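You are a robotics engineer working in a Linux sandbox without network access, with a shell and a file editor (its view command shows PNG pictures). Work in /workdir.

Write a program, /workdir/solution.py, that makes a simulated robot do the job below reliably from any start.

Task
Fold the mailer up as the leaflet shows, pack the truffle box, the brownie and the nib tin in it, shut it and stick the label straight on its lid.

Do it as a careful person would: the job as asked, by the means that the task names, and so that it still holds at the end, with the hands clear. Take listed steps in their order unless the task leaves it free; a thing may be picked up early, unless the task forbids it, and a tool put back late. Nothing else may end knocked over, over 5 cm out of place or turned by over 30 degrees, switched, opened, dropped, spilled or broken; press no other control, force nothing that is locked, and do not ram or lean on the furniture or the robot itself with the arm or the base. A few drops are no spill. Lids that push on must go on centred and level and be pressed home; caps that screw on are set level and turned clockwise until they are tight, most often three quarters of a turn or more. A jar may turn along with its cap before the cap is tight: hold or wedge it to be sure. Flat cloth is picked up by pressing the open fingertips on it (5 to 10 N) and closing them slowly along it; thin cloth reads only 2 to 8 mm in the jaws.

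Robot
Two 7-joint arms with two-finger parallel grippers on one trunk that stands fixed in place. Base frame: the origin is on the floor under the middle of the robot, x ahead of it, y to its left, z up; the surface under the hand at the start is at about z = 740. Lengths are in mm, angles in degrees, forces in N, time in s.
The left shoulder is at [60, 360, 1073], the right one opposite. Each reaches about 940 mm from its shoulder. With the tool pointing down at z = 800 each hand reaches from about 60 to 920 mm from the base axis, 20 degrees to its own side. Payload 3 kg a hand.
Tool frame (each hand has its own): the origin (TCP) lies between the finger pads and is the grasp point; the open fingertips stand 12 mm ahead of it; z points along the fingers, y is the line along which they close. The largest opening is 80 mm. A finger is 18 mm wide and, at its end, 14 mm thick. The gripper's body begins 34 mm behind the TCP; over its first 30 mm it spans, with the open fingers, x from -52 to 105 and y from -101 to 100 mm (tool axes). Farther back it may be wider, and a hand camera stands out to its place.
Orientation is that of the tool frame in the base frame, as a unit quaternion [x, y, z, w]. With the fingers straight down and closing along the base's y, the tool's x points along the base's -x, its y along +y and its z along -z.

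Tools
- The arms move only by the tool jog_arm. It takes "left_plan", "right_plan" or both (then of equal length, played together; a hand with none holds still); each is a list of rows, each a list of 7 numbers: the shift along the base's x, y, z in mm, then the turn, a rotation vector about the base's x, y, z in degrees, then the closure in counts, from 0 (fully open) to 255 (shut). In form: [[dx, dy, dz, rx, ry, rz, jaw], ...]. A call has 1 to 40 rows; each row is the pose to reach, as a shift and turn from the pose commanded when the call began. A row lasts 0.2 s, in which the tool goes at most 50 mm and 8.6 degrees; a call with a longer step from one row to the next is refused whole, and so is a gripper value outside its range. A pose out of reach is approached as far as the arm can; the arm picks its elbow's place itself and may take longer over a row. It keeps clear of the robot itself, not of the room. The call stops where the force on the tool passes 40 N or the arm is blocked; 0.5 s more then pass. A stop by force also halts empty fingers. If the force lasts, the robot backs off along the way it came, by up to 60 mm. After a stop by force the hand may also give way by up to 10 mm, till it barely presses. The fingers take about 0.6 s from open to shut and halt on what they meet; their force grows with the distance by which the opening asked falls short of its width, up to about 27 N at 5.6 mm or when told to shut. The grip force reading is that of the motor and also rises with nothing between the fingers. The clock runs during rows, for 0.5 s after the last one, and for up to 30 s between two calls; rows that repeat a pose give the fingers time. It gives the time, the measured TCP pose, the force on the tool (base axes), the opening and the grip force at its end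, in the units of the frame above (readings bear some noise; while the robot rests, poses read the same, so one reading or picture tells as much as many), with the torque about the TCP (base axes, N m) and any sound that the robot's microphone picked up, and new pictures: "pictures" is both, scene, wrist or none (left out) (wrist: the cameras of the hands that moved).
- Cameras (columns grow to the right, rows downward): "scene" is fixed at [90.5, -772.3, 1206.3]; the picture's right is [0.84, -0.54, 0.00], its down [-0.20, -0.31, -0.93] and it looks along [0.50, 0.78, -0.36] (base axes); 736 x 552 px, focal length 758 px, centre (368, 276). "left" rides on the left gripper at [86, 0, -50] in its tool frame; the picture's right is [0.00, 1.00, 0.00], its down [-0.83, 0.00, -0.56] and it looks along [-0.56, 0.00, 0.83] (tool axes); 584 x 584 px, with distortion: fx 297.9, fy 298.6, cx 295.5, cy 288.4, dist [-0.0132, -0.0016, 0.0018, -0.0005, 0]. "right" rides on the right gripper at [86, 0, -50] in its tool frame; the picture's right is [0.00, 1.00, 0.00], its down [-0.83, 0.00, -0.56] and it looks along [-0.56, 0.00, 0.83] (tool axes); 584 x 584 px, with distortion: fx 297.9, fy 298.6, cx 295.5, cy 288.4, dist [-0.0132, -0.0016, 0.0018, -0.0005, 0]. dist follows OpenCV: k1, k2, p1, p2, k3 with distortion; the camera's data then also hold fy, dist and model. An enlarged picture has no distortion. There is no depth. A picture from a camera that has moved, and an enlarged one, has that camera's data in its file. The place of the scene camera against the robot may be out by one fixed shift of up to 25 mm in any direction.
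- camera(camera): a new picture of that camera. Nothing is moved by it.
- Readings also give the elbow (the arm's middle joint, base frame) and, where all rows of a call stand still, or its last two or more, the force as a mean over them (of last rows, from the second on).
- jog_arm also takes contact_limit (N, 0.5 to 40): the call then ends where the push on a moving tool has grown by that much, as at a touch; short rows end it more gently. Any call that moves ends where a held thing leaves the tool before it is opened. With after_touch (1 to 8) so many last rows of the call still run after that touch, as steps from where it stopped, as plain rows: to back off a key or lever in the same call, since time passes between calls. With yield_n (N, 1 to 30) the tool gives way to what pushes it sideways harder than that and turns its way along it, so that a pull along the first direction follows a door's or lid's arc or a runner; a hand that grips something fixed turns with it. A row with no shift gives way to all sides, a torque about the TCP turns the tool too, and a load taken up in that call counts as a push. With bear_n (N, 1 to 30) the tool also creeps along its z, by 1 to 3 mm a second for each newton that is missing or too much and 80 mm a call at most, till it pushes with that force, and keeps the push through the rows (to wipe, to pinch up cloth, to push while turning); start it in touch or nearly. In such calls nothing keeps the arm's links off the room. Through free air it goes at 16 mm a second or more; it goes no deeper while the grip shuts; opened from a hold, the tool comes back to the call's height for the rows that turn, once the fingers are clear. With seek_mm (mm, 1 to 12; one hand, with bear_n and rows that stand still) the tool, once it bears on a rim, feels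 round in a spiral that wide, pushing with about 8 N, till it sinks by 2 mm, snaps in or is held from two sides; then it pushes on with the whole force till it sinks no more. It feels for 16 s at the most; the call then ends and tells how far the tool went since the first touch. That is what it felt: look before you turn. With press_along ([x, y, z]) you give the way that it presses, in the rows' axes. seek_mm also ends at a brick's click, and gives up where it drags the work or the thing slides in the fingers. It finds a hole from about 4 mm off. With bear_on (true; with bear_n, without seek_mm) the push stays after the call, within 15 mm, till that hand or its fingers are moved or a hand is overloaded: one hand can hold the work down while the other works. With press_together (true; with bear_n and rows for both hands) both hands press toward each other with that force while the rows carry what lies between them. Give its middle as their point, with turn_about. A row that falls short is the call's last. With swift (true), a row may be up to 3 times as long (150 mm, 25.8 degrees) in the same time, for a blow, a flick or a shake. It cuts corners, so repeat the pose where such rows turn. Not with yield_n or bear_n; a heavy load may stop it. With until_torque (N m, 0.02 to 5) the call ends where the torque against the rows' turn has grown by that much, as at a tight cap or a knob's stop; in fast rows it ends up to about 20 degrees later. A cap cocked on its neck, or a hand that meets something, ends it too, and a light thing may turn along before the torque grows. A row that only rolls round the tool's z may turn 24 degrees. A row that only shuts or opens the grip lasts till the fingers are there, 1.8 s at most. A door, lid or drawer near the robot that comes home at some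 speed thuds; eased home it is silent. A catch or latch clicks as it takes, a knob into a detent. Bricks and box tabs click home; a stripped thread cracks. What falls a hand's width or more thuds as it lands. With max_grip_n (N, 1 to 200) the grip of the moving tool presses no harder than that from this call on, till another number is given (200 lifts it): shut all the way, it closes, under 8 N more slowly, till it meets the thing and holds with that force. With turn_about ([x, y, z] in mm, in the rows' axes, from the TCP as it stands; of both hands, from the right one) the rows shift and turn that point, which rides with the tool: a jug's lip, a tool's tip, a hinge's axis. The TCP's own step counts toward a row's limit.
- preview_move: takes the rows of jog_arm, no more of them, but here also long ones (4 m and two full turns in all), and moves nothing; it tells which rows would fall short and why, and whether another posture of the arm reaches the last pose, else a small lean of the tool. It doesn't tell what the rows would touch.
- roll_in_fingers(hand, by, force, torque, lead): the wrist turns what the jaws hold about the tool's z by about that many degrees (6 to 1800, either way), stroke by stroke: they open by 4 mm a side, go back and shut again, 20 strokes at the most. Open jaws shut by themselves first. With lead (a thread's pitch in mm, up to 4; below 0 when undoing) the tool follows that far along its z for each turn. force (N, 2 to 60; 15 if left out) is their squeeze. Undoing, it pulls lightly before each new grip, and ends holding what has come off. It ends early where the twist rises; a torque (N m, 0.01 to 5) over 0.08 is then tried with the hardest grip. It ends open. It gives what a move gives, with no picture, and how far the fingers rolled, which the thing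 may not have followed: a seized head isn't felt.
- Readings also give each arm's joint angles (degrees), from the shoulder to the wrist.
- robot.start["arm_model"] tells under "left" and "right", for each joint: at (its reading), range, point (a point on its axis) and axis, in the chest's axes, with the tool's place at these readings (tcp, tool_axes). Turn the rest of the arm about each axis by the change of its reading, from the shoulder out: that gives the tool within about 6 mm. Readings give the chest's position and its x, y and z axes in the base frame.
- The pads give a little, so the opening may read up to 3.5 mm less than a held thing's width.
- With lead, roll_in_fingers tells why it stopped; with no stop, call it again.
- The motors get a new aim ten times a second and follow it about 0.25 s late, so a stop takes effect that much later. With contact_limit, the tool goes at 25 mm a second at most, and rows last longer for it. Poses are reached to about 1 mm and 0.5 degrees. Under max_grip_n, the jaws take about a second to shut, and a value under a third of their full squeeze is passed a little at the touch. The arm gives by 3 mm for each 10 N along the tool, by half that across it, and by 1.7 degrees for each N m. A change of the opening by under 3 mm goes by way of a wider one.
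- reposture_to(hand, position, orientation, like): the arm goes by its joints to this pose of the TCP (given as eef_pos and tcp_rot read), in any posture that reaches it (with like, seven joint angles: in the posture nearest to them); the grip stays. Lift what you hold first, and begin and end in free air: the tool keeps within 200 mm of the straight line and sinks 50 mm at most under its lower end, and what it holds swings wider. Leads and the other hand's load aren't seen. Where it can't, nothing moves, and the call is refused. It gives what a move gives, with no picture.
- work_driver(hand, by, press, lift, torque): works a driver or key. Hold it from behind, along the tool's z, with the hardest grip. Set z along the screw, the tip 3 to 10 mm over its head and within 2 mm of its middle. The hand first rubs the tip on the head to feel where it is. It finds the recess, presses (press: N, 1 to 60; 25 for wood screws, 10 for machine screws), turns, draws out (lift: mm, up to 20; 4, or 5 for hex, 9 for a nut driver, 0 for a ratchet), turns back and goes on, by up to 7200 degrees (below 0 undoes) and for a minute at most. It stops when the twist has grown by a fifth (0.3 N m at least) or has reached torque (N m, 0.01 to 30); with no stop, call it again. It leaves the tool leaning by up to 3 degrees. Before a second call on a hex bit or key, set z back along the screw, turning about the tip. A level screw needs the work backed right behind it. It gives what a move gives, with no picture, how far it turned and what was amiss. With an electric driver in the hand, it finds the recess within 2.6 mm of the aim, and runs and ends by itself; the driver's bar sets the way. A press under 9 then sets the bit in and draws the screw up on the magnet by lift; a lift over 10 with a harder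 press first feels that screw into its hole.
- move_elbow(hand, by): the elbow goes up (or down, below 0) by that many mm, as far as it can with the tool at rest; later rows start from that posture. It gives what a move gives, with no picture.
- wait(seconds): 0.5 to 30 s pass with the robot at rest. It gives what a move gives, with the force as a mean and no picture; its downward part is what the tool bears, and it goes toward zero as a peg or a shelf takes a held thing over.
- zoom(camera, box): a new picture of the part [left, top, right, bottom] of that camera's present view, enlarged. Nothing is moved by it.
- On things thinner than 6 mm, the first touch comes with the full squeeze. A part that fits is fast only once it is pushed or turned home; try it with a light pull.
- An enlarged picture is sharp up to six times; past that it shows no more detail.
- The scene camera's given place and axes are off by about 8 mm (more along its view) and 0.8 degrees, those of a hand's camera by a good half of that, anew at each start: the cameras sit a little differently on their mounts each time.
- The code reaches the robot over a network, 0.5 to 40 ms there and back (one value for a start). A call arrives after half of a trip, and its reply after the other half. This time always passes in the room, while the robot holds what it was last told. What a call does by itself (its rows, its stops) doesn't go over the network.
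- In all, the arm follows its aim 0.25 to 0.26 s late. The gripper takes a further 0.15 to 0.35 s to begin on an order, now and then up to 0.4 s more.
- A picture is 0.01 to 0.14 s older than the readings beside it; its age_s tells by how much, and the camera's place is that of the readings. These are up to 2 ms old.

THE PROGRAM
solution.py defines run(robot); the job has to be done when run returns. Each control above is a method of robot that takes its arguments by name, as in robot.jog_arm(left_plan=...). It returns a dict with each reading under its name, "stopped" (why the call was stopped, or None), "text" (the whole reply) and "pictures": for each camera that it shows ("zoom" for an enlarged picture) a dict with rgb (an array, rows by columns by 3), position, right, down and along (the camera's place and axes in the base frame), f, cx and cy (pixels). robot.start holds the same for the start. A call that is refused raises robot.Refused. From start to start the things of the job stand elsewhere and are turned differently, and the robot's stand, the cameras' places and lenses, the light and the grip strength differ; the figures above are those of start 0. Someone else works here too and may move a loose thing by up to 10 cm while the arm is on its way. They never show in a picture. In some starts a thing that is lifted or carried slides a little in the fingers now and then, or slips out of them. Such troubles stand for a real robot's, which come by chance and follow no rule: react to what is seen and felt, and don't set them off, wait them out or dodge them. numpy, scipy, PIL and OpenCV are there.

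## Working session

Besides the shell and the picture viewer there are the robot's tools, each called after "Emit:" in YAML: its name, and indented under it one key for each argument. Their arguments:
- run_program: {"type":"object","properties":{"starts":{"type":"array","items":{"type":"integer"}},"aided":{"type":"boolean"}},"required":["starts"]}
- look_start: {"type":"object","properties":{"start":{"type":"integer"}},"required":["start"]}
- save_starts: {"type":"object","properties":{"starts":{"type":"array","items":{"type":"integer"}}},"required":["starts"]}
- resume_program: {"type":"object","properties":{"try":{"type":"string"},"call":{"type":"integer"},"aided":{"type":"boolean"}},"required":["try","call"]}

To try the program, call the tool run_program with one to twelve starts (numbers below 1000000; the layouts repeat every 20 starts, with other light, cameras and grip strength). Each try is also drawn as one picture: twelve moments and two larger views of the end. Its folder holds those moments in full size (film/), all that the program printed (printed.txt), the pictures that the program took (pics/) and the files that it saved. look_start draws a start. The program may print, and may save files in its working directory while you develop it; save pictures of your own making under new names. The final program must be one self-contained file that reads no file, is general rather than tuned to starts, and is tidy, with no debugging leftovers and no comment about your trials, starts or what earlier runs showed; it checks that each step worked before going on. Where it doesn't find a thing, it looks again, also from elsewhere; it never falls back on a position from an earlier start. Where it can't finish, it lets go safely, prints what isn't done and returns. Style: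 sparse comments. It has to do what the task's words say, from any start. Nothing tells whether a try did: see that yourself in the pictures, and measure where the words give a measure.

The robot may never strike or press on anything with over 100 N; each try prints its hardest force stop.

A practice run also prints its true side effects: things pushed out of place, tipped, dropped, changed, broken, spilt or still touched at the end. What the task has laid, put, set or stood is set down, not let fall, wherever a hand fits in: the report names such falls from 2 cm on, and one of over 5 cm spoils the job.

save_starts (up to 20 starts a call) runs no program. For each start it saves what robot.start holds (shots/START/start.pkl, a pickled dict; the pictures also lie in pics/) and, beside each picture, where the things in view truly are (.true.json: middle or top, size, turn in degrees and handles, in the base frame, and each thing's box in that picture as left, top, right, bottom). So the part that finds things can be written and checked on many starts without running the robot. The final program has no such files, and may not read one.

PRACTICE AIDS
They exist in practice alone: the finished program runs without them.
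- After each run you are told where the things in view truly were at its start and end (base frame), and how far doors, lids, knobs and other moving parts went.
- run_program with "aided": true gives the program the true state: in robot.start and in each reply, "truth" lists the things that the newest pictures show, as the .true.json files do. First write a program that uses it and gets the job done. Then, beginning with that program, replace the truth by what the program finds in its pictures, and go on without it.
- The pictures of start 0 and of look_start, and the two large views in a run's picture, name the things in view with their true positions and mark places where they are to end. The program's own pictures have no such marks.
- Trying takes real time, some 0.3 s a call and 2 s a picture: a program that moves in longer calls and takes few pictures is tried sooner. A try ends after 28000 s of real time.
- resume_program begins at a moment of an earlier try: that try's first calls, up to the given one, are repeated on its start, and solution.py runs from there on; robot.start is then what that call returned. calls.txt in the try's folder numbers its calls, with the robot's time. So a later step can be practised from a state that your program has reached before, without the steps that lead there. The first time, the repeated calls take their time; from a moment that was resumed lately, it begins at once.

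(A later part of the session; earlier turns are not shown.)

View /tmp/m0.png

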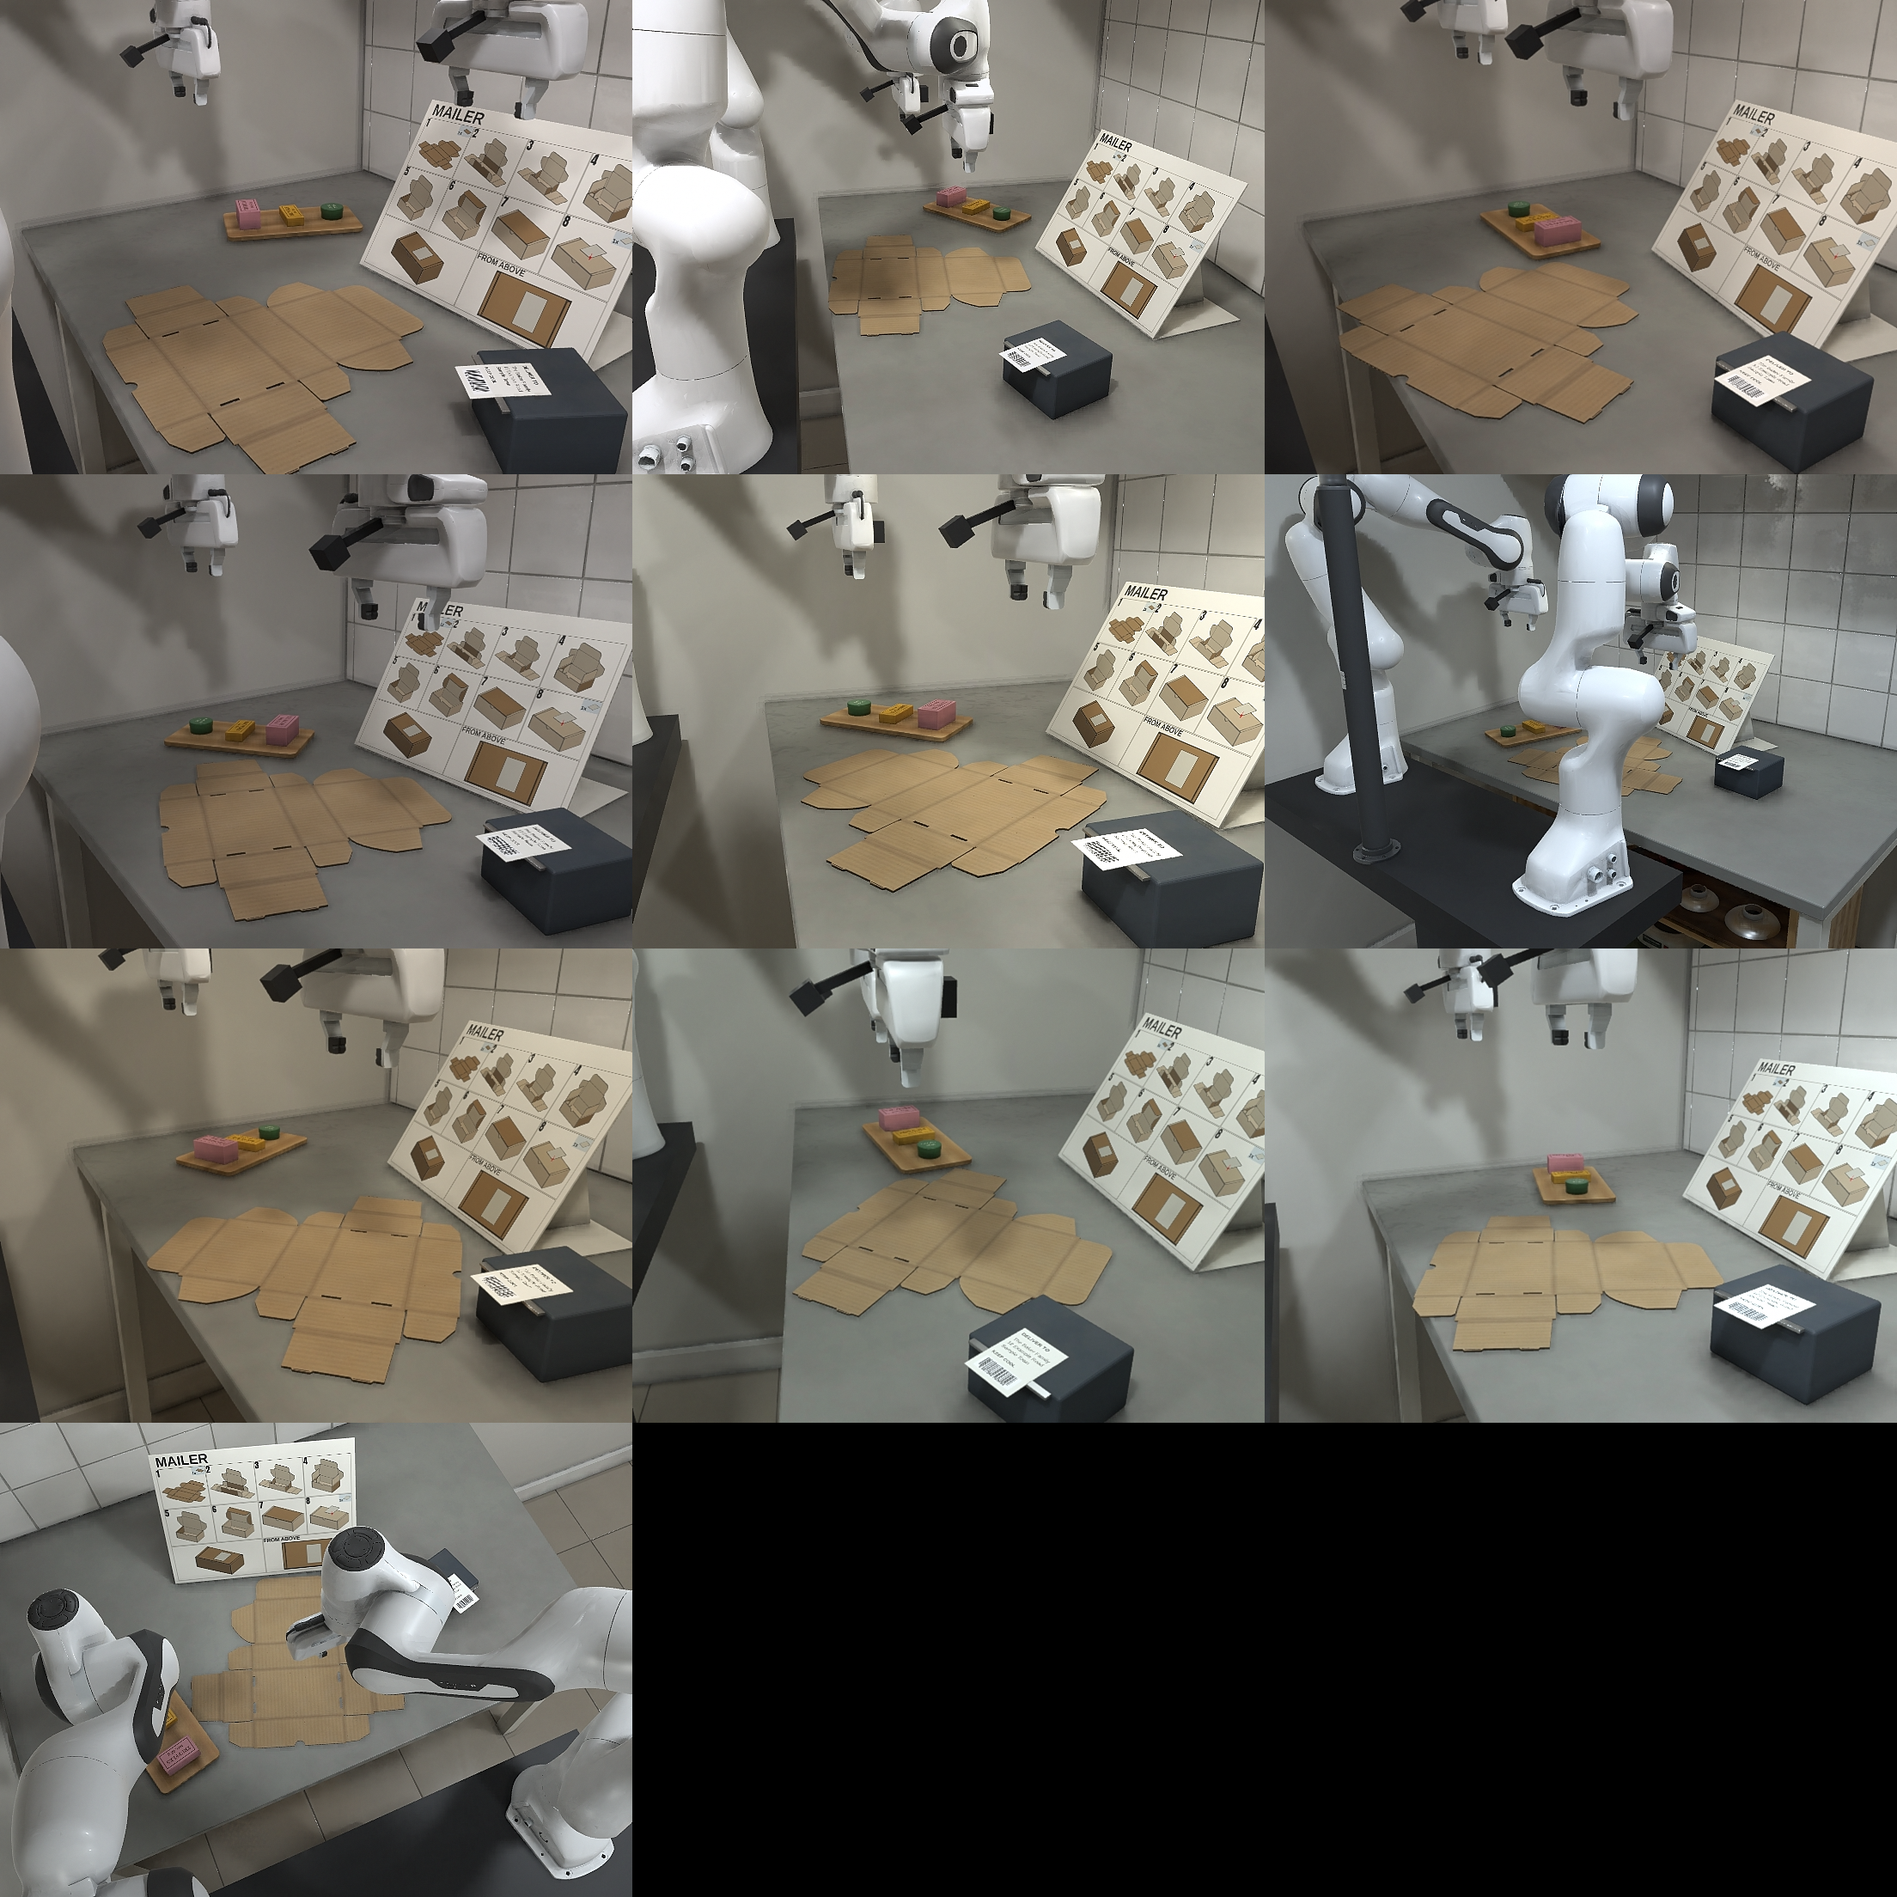

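View /tmp/m1.png

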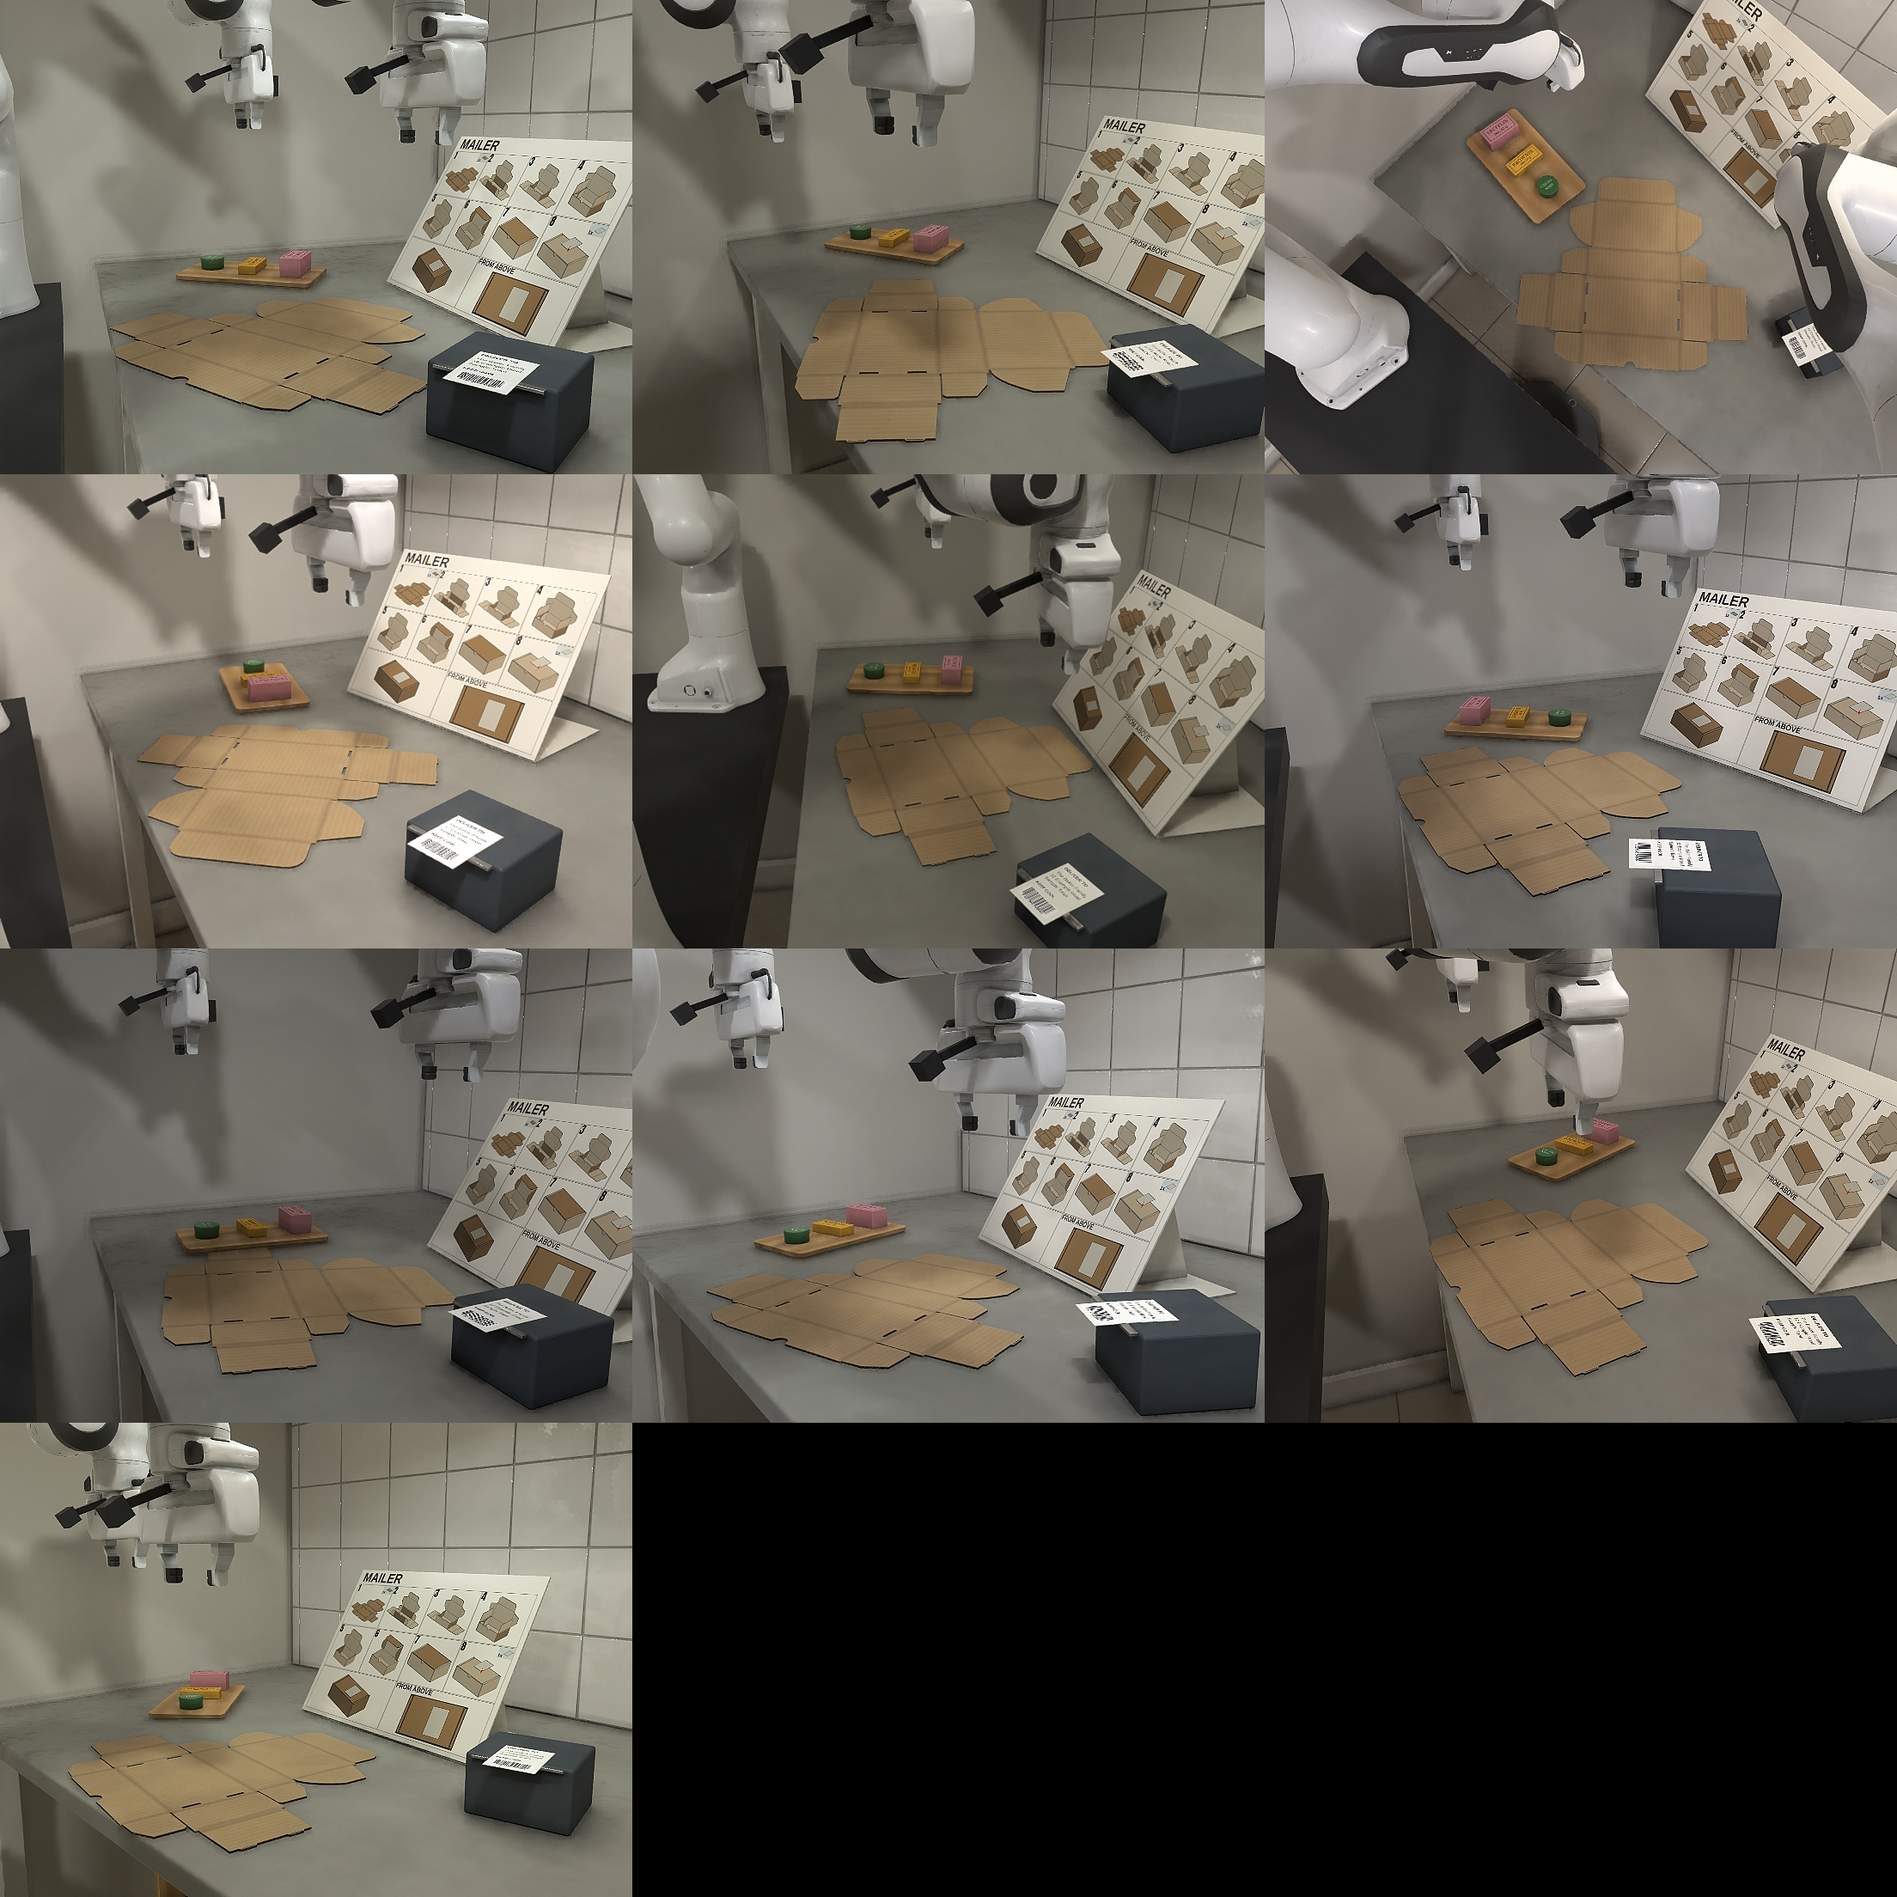

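```bash
cd /workdir; cat > solution.py <<'E'
import numpy as np, json, pickle
from PIL import Image
from scipy.spatial.transform import Rotation as R
def run(robot):
    st = robot.start
    print(json.dumps(st.get('truth'))[:200])
    r = robot.zoom(camera='right', box=[160,200,584,500])
    for b in [[190,280,290,360],[280,280,380,360],[370,270,470,350],[460,260,560,340],[190,355,290,455],[280,350,380,450],[370,340,470,440],[480,340,584,440],[220,210,350,290],[390,200,510,280]]:
        r = robot.zoom(camera='right', box=b)
    for b in [[480,130,600,250],[590,150,736,290],[450,190,570,310],[570,220,736,330],[530,300,690,420]]:
        r = robot.zoom(camera='scene', box=b)
    p=np.array(st['right_eef_pos'])
    # look straight down at the blank
    n=12
    tgt=np.array([400,-90,1080.])
    rows=[list((tgt-p)*(i+1)/n)+[0,34*(i+1)/n,0,0] for i in range(n)]
    r=robot.jog_arm(right_plan=rows,pictures='both')
    print(r['text'])
    print(json.dumps(r.get('truth')))
    pickle.dump(r,open('r1.pkl','wb'))
    for b in [[0,0,292,292],[292,0,584,292],[0,292,292,584],[292,292,584,584]]:
        r = robot.zoom(camera='right', box=b)
E
```

```text
(no output)
```

Emit:
run_program:
  starts: [0]
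  aided: true

```text
start 0: the program ran to its end; ended at 4 s after 21 calls; force stops 0; side effects: none; picture: runs/002_start0/film.png
truly, at the start (base frame, mm): mailer middle [365.0, -91.0, 741.0], turned -89.0 degrees; truffle box middle [608.0, 319.0, 770.0], turned -20.0 degrees; mailer inside top [369.0, -91.0, 743.0], turned -89.0 degrees; brownie middle [687.0, 290.0, 761.0], turned -17.0 degrees; nib tin middle [765.0, 262.0, 763.0], turned 70.0 degrees; label middle [544.0, -389.0, 815.0], turned -118.0 degrees; mailer leaflet middle [797.0, -147.0, 873.0], turned -86.0 degrees; small beech board middle [687.0, 290.0, 746.0], turned 70.0 degrees; label feeder middle [582.0, -409.0, 777.0], turned -118.0 degrees; mailer right lid wing middle [540.0, -197.0, 741.0], turned to 0.0 degrees (shut 90.0, open 0.0); mailer tuck flap middle [619.0, -86.0, 741.0], turned to -0.0 degrees (shut 90.0, open 0.0); mailer left inner wall middle [361.0, 105.0, 741.0], turned to 0.0 degrees (shut 90.0, open 0.0); mailer lid middle [537.0, -88.0, 741.0], turned to -0.0 degrees (shut 90.0, open 0.0); mailer right back ear middle [453.0, -209.0, 741.0], turned to 0.0 degrees (shut 90.0, open 0.0); mailer left wall top middle [362.0, 72.0, 741.0], turned to 0.0 degrees (shut 90.0, open 0.0); mailer left back ear middle [448.0, 30.0, 741.0], turned to 0.0 degrees (shut 90.0, open 0.0)
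truly, at the end (base frame, mm): mailer middle [365.0, -91.0, 741.0], turned -89.0 degrees; truffle box middle [608.0, 319.0, 770.0], turned -20.0 degrees; mailer inside top [369.0, -91.0, 743.0], turned -89.0 degrees; brownie middle [687.0, 290.0, 761.0], turned -17.0 degrees; nib tin middle [765.0, 262.0, 763.0], turned 70.0 degrees; label middle [544.0, -389.0, 815.0], turned -118.0 degrees; small beech board middle [687.0, 290.0, 746.0], turned 70.0 degrees; mailer back wall middle [452.0, -89.0, 741.0], turned to -0.0 degrees (shut 90.0, open 0.0); mailer front wall middle [278.0, -93.0, 741.0], turned to 0.0 degrees (shut 90.0, open 0.0); mailer left back ear middle [448.0, 30.0, 741.0], turned to 0.0 degrees (shut 90.0, open 0.0); mailer right back ear middle [453.0, -209.0, 741.0], turned to 0.0 degrees (shut 90.0, open 0.0); mailer left outer wall middle [362.0, 38.0, 741.0], turned to -0.0 degrees (shut 90.0, open 0.0); mailer right outer wall middle [367.0, -220.0, 741.0], turned to -0.0 degrees (shut 90.0, open 0.0); mailer left inner wall middle [361.0, 105.0, 741.0], turned to 0.0 degrees (shut 90.0, open 0.0); mailer lid middle [537.0, -88.0, 741.0], turned to -0.0 degrees (shut 90.0, open 0.0); mailer left wall top middle [362.0, 72.0, 741.0], turned to 0.0 degrees (shut 90.0, open 0.0)
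truly, parts that move: mailer right lid wing turns from 90 (shut) to 0 (open) degrees: 0 at the start, 0 to 0 on the way, 0 at the end; mailer tuck flap turns from 90 (shut) to 0 (open) degrees: -0 at the start, -0 to -0 on the way, -0 at the end; mailer left inner wall turns from 90 (shut) to 0 (open) degrees: 0 at the start, 0 to 0 on the way, 0 at the end; mailer lid turns from 90 (shut) to 0 (open) degrees: -0 at the start, -0 to -0 on the way, -0 at the end; mailer right back ear turns from 90 (shut) to 0 (open) degrees: 0 at the start, 0 to 0 on the way, 0 at the end; mailer left wall top turns from 90 (shut) to 0 (open) degrees: 0 at the start, 0 to 0 on the way, 0 at the end; mailer left back ear turns from 90 (shut) to 0 (open) degrees: 0 at the start, 0 to 0 on the way, 0 at the end; mailer back wall turns from 90 (shut) to 0 (open) degrees: -0 at the start, -0 to -0 on the way, -0 at the end
entre": [608.0, 319.0, 770.0], "size": [40.0, 76.0, 36.0], "yaw": -20.0, "tilt": 0, "foot_top_z": [752.0, 788.0]}, {"name": "mailer inside", "top": [369.0, -91.0, 743.0], "size": [152.0, 86.0], "yaw": -89.0}, {"name": "brownie", "centre": [687.0, 290.0, 761.0], "size": [34.0, 78.0, 18.0], "yaw": -17.0, "tilt": 0, "foot_top_z": [752.0, 770.0]}, {"name": "nib tin", "centre": [765.0, 262.0, 763.0], "size": [45.0, 45.0, 22.0], "yaw": 70.0, "tilt": 0, "foot_top_z": [752.0, 774.0]}, {"name": "label", "centre": [544.0, -389.0, 815.0], "size": [56.0, 80.0, 0.0], "yaw": -118.0, "tilt": 0, "foot_top_z": [814.0, 816.0]}, {"name": "small beech board", "centre": [687.0, 290.0, 746.0], "size": [140.0, 260.0, 12.0], "yaw": 70.0, "tilt": 0, "foot_top_z": [740.0, 752.0]}, {"name": "mailer back wall", "centre": [452.0, -89.0, 741.0], "moves": "turns", "axis": [0.02, -1.0, 0.0], "pivot": [421.0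, -90.0, 741.0], "now": -0.0, "shut_open": [90.0, 0.0]}, {"name": "mailer front wall", "centre": [278.0, -93.0, 741.0], "moves": "turns", "axis": [-0.02, 1.0, 0.0], "pivot": [308.0, -92.0, 741.0], "now": 0.0, "shut_open": [90.0, 0.0]}, {"name": "mailer left back ear", "centre": [448.0, 30.0, 741.0], "handles": [[444.0, 50.0, 741.0]], "moves": "turns", "axis": [1.0, 0.02, 0.0], "pivot": [451.0, 5.0, 741.0], "now": 0.0, "shut_open": [90.0, 0.0]}, {"name": "mailer left outer wall", "centre": [362.0, 38.0, 741.0], "moves": "turns", "axis": [1.0, 0.02, 0.0], "pivot": [363.0, 7.0, 741.0], "now": -0.0, "shut_open": [90.0, 0.0]}, {"name": "mailer right back ear", "centre": [453.0, -209.0, 741.0], "handles": [[449.0, -229.0, 741.0]], "moves": "turns", "axis": [-1.0, -0.02, 0.0], "pivot": [454.0, -184.0, 741.0], "now": 0.0, "shut_open": [90.0, 0.0]}, {"name": "mailer right outer wall", "centre": [367.0, -220.0, 741.0], "moves": "turns", "axis": [-1.0, -0.02, 0.0], "pivot": [367.0, -189.0, 741.0], "now": -0.0, "shut_open": [90.0, 0.0]}, {"name": "mailer left inner wall", "centre": [361.0, 105.0, 741.0], "handles": [[361.0, 127.0, 741.0]], "moves": "turns", "axis": [1.0, 0.02, 0.0], "pivot": [362.0, 75.0, 741.0], "now": 0.0, "shut_open": [90.0, 0.0]}, {"name": "mailer lid", "centre": [537.0, -88.0, 741.0], "moves": "turns", "axis": [0.02, -1.0, 0.0], "pivot": [482.0, -89.0, 741.0], "now": -0.0, "shut_open": [90.0, 0.0]}, {"name": "mailer left wall top", "centre": [362.0, 72.0, 741.0], "moves": "turns", "axis": [1.0, 0.02, 0.0], "pivot": [362.0, 68.0, 741.0], "now": 0.0, "shut_open": [90.0, 0.0]}]
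```

```bash
cd /workdir; ls -R runs/002_start0 | head -80; cat runs/002_start0/calls.txt | head -30; cd runs/002_start0/pics; python3 - <<'E'
from PIL import Image
import glob
fs=sorted(glob.glob('*zoom*.png'))
print([(f,Image.open(f).size) for f in fs])
ims=[Image.open(f).rotate(180).resize((500,450)) for f in fs[1:11]]
order=[7,6,5,4,3,2,1,0,9,8]
W=Image.new('RGB',(2000,1350))
for j,i in enumerate(order): W.paste(ims[i],((j%4)*500,(j//4)*450))
W.save('/tmp/leaf.png')
E
```

```text
runs/002_start0:
calls.txt
film
film.png
pics
printed.txt
r1.pkl
solution.py

runs/002_start0/film:
00_0s.png
01_0s.png
02_0s.png
03_4s.png
04_4s.png
05_4s.png
06_4s.png
07_4s.png
08_4s.png
09_4s.png
10_4s.png
11_4s.png

runs/002_start0/pics:
000_left.json
000_left.png
000_right.json
000_right.png
000_scene.json
000_scene.png
001_zoom.json
001_zoom.png
002_zoom.json
002_zoom.png
003_zoom.json
003_zoom.png
004_zoom.json
004_zoom.png
005_zoom.json
005_zoom.png
006_zoom.json
006_zoom.png
007_zoom.json
007_zoom.png
008_zoom.json
008_zoom.png
009_zoom.json
009_zoom.png
010_zoom.json
010_zoom.png
011_zoom.json
011_zoom.png
012_zoom.json
012_zoom.png
013_zoom.json
013_zoom.png
014_zoom.json
014_zoom.png
015_zoom.json
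015_zoom.png
016_zoom.json
016_zoom.png
017_right.json
017_right.png
017_scene.json
017_scene.png
018_zoom.json
018_zoom.png
019_zoom.json
019_zoom.png
020_zoom.json
020_zoom.png
021_zoom.json
021_zoom.png
1 0.1 s zoom
2 0.1 s zoom
3 0.2 s zoom
4 0.2 s zoom
5 0.3 s zoom
6 0.3 s zoom
7 0.4 s zoom
8 0.5 s zoom
9 0.5 s zoom
10 0.5 s zoom
11 0.6 s zoom
12 0.6 s zoom
13 0.7 s zoom
14 0.7 s zoom
15 0.8 s zoom
16 0.8 s zoom
17 3.8 s jog_arm
18 3.9 s zoom
19 3.9 s zoom
20 4.0 s zoom
21 4.0 s zoom
[('001_zoom.png', (584, 584)), ('002_zoom.png', (584, 584)), ('003_zoom.png', (584, 584)), ('004_zoom.png', (584, 584)), ('005_zoom.png', (584, 584)), ('006_zoom.png', (584, 584)), ('007_zoom.png', (584, 584)), ('008_zoom.png', (584, 584)), ('009_zoom.png', (584, 584)), ('010_zoom.png', (584, 584)), ('011_zoom.png', (584, 584)), ('012_zoom.png', (736, 552)), ('013_zoom.png', (736, 552)), ('014_zoom.png', (736, 552)), ('015_zoom.png', (736, 552)), ('016_zoom.png', (736, 552)), ('018_zoom.png', (584, 584)), ('019_zoom.png', (584, 584)), ('020_zoom.png', (584, 584)), ('021_zoom.png', (584, 584))]
```

View /tmp/leaf.png

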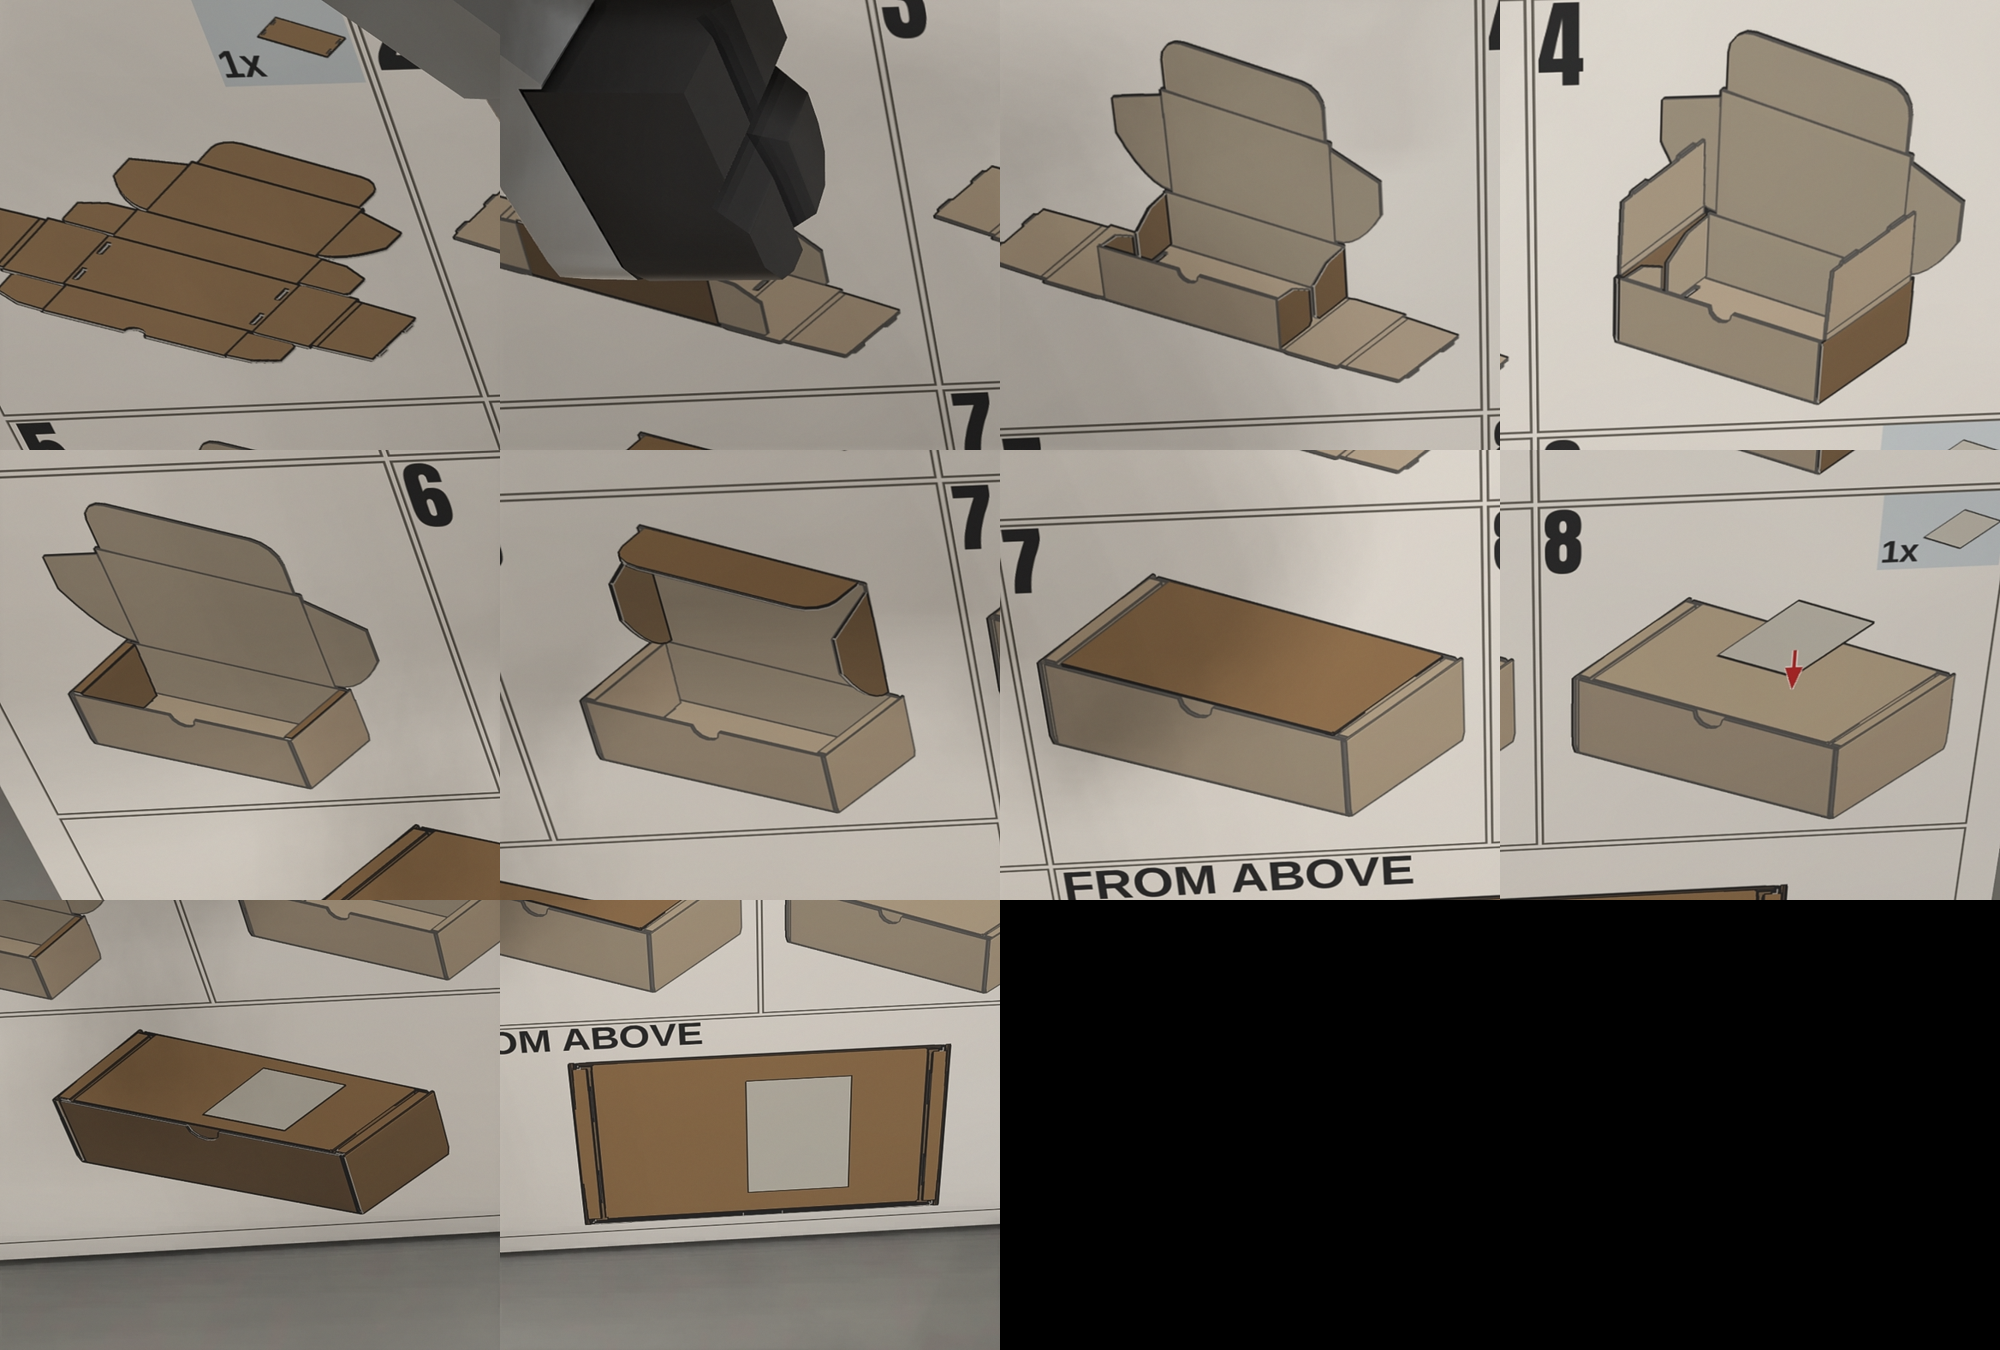

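```bash
cd /workdir/runs/002_start0; cat pics/017_right.json; echo; cat pics/018_zoom.json; python3 - <<'E'
from PIL import Image
W=Image.new('RGB',(1168,1168))
for j,i in enumerate([18,19,20,21]): W.paste(Image.open(f'pics/0{i}_zoom.png'),((j%2)*584,(j//2)*584))
W.save('/tmp/top.png')
E
head -c 1500 printed.txt
```

```text
{"position": [354.0, -88.0, 1170.3], "right": [0.0028, 1.0, -0.0018], "down": [1.0, -0.0028, 0.0067], "along": [0.0067, -0.0018, -1.0], "f": 297.9, "cx": 295.5, "cy": 288.4, "fy": 298.6, "dist": [-0.0132, -0.0016, 0.0018, -0.0005, 0], "model": "radial", "age_s": 0.114}
{"position": [354.2, -87.9, 1170.3], "right": [0.0028, 1.0, -0.0015], "down": [1.0, -0.0028, 0.0057], "along": [0.0057, -0.0015, -1.0], "f": 573.3, "cx": 590.1, "cy": 576.9, "age_s": 0.138}[{"name": "mailer", "centre": [365.0, -91.0, 741.0], "size": [196.0, 113.0, 3.0], "yaw": -89.0, "tilt": 0, "foot_top_z": [740.0, 743.0]}, {"name": "truffle box", "centre": [608.0, 319.0, 770.0], "size
clock: 3.8
left_eef_pos: [501.3, 307.4, 1011.9]
left_tcp_rot: [-0.001, 1.0, 0.0, 0.0]
left_contact_force: [-0.2, 0.1, -0.1]
left_wrist_torque: [0.03, -0.03, 0.01]
left_grip_width: 79.8
left_grip_force: 0.1
left_joint angles: [2.8, -13.3, 4.0, 142.8, 1.2, 50.5, 5.9]
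left_elbow: [66.0, 352.0, 1398.2]
right_eef_pos: [397.6, -89.1, 1080.2]
right_tcp_rot: [0.002, 0.957, 0.001, -0.292]
right_contact_force: [1.0, 1.0, 0.4]
right_wrist_torque: [0.02, 0.01, 0.01]
right_grip_width: 79.9
right_grip_force: 0.1
right_joint angles: [16.3, -2.3, 14.2, 118.5, 17.0, 93.6, 27.1]
right_elbow: [120.6, -320.9, 1392.3]
right joints allow a turn about the tool's z of: [90.0, -230.0]
chest position: [0.1, -0.1, 1073.0]
chest axes: [[1.0, 0.0, -0.0001], [0.0, 1.0, 0.0001], [0.0001, -0.0001, 1.0]]
[{"name": "mailer", "centre": [365.0, -91.0, 741.0], "size": [196.0, 113.0, 3.0], "yaw": -89.0, "tilt": 0, "foot_top_z": [740.0, 743.0]}, {"name": "truffle box", "centre": [608.0, 319.0, 770.0], "size": [40.0, 76.0, 36.0], "yaw": -20.0, "tilt": 0, "foot_top_z": [752.0, 788.0]}, {"name": "mailer inside", "top": [369.0, -91.0, 743.0], "size": [152.0, 86.0], "yaw": -89.0}, {"name": "brownie", "centre": [687.0, 290.0, 761.0], "size": [34.0, 78.0, 18.0], "yaw": -17.0, "tilt": 0, "foot_top_z": [752.0, 770.0]}, {"name
```

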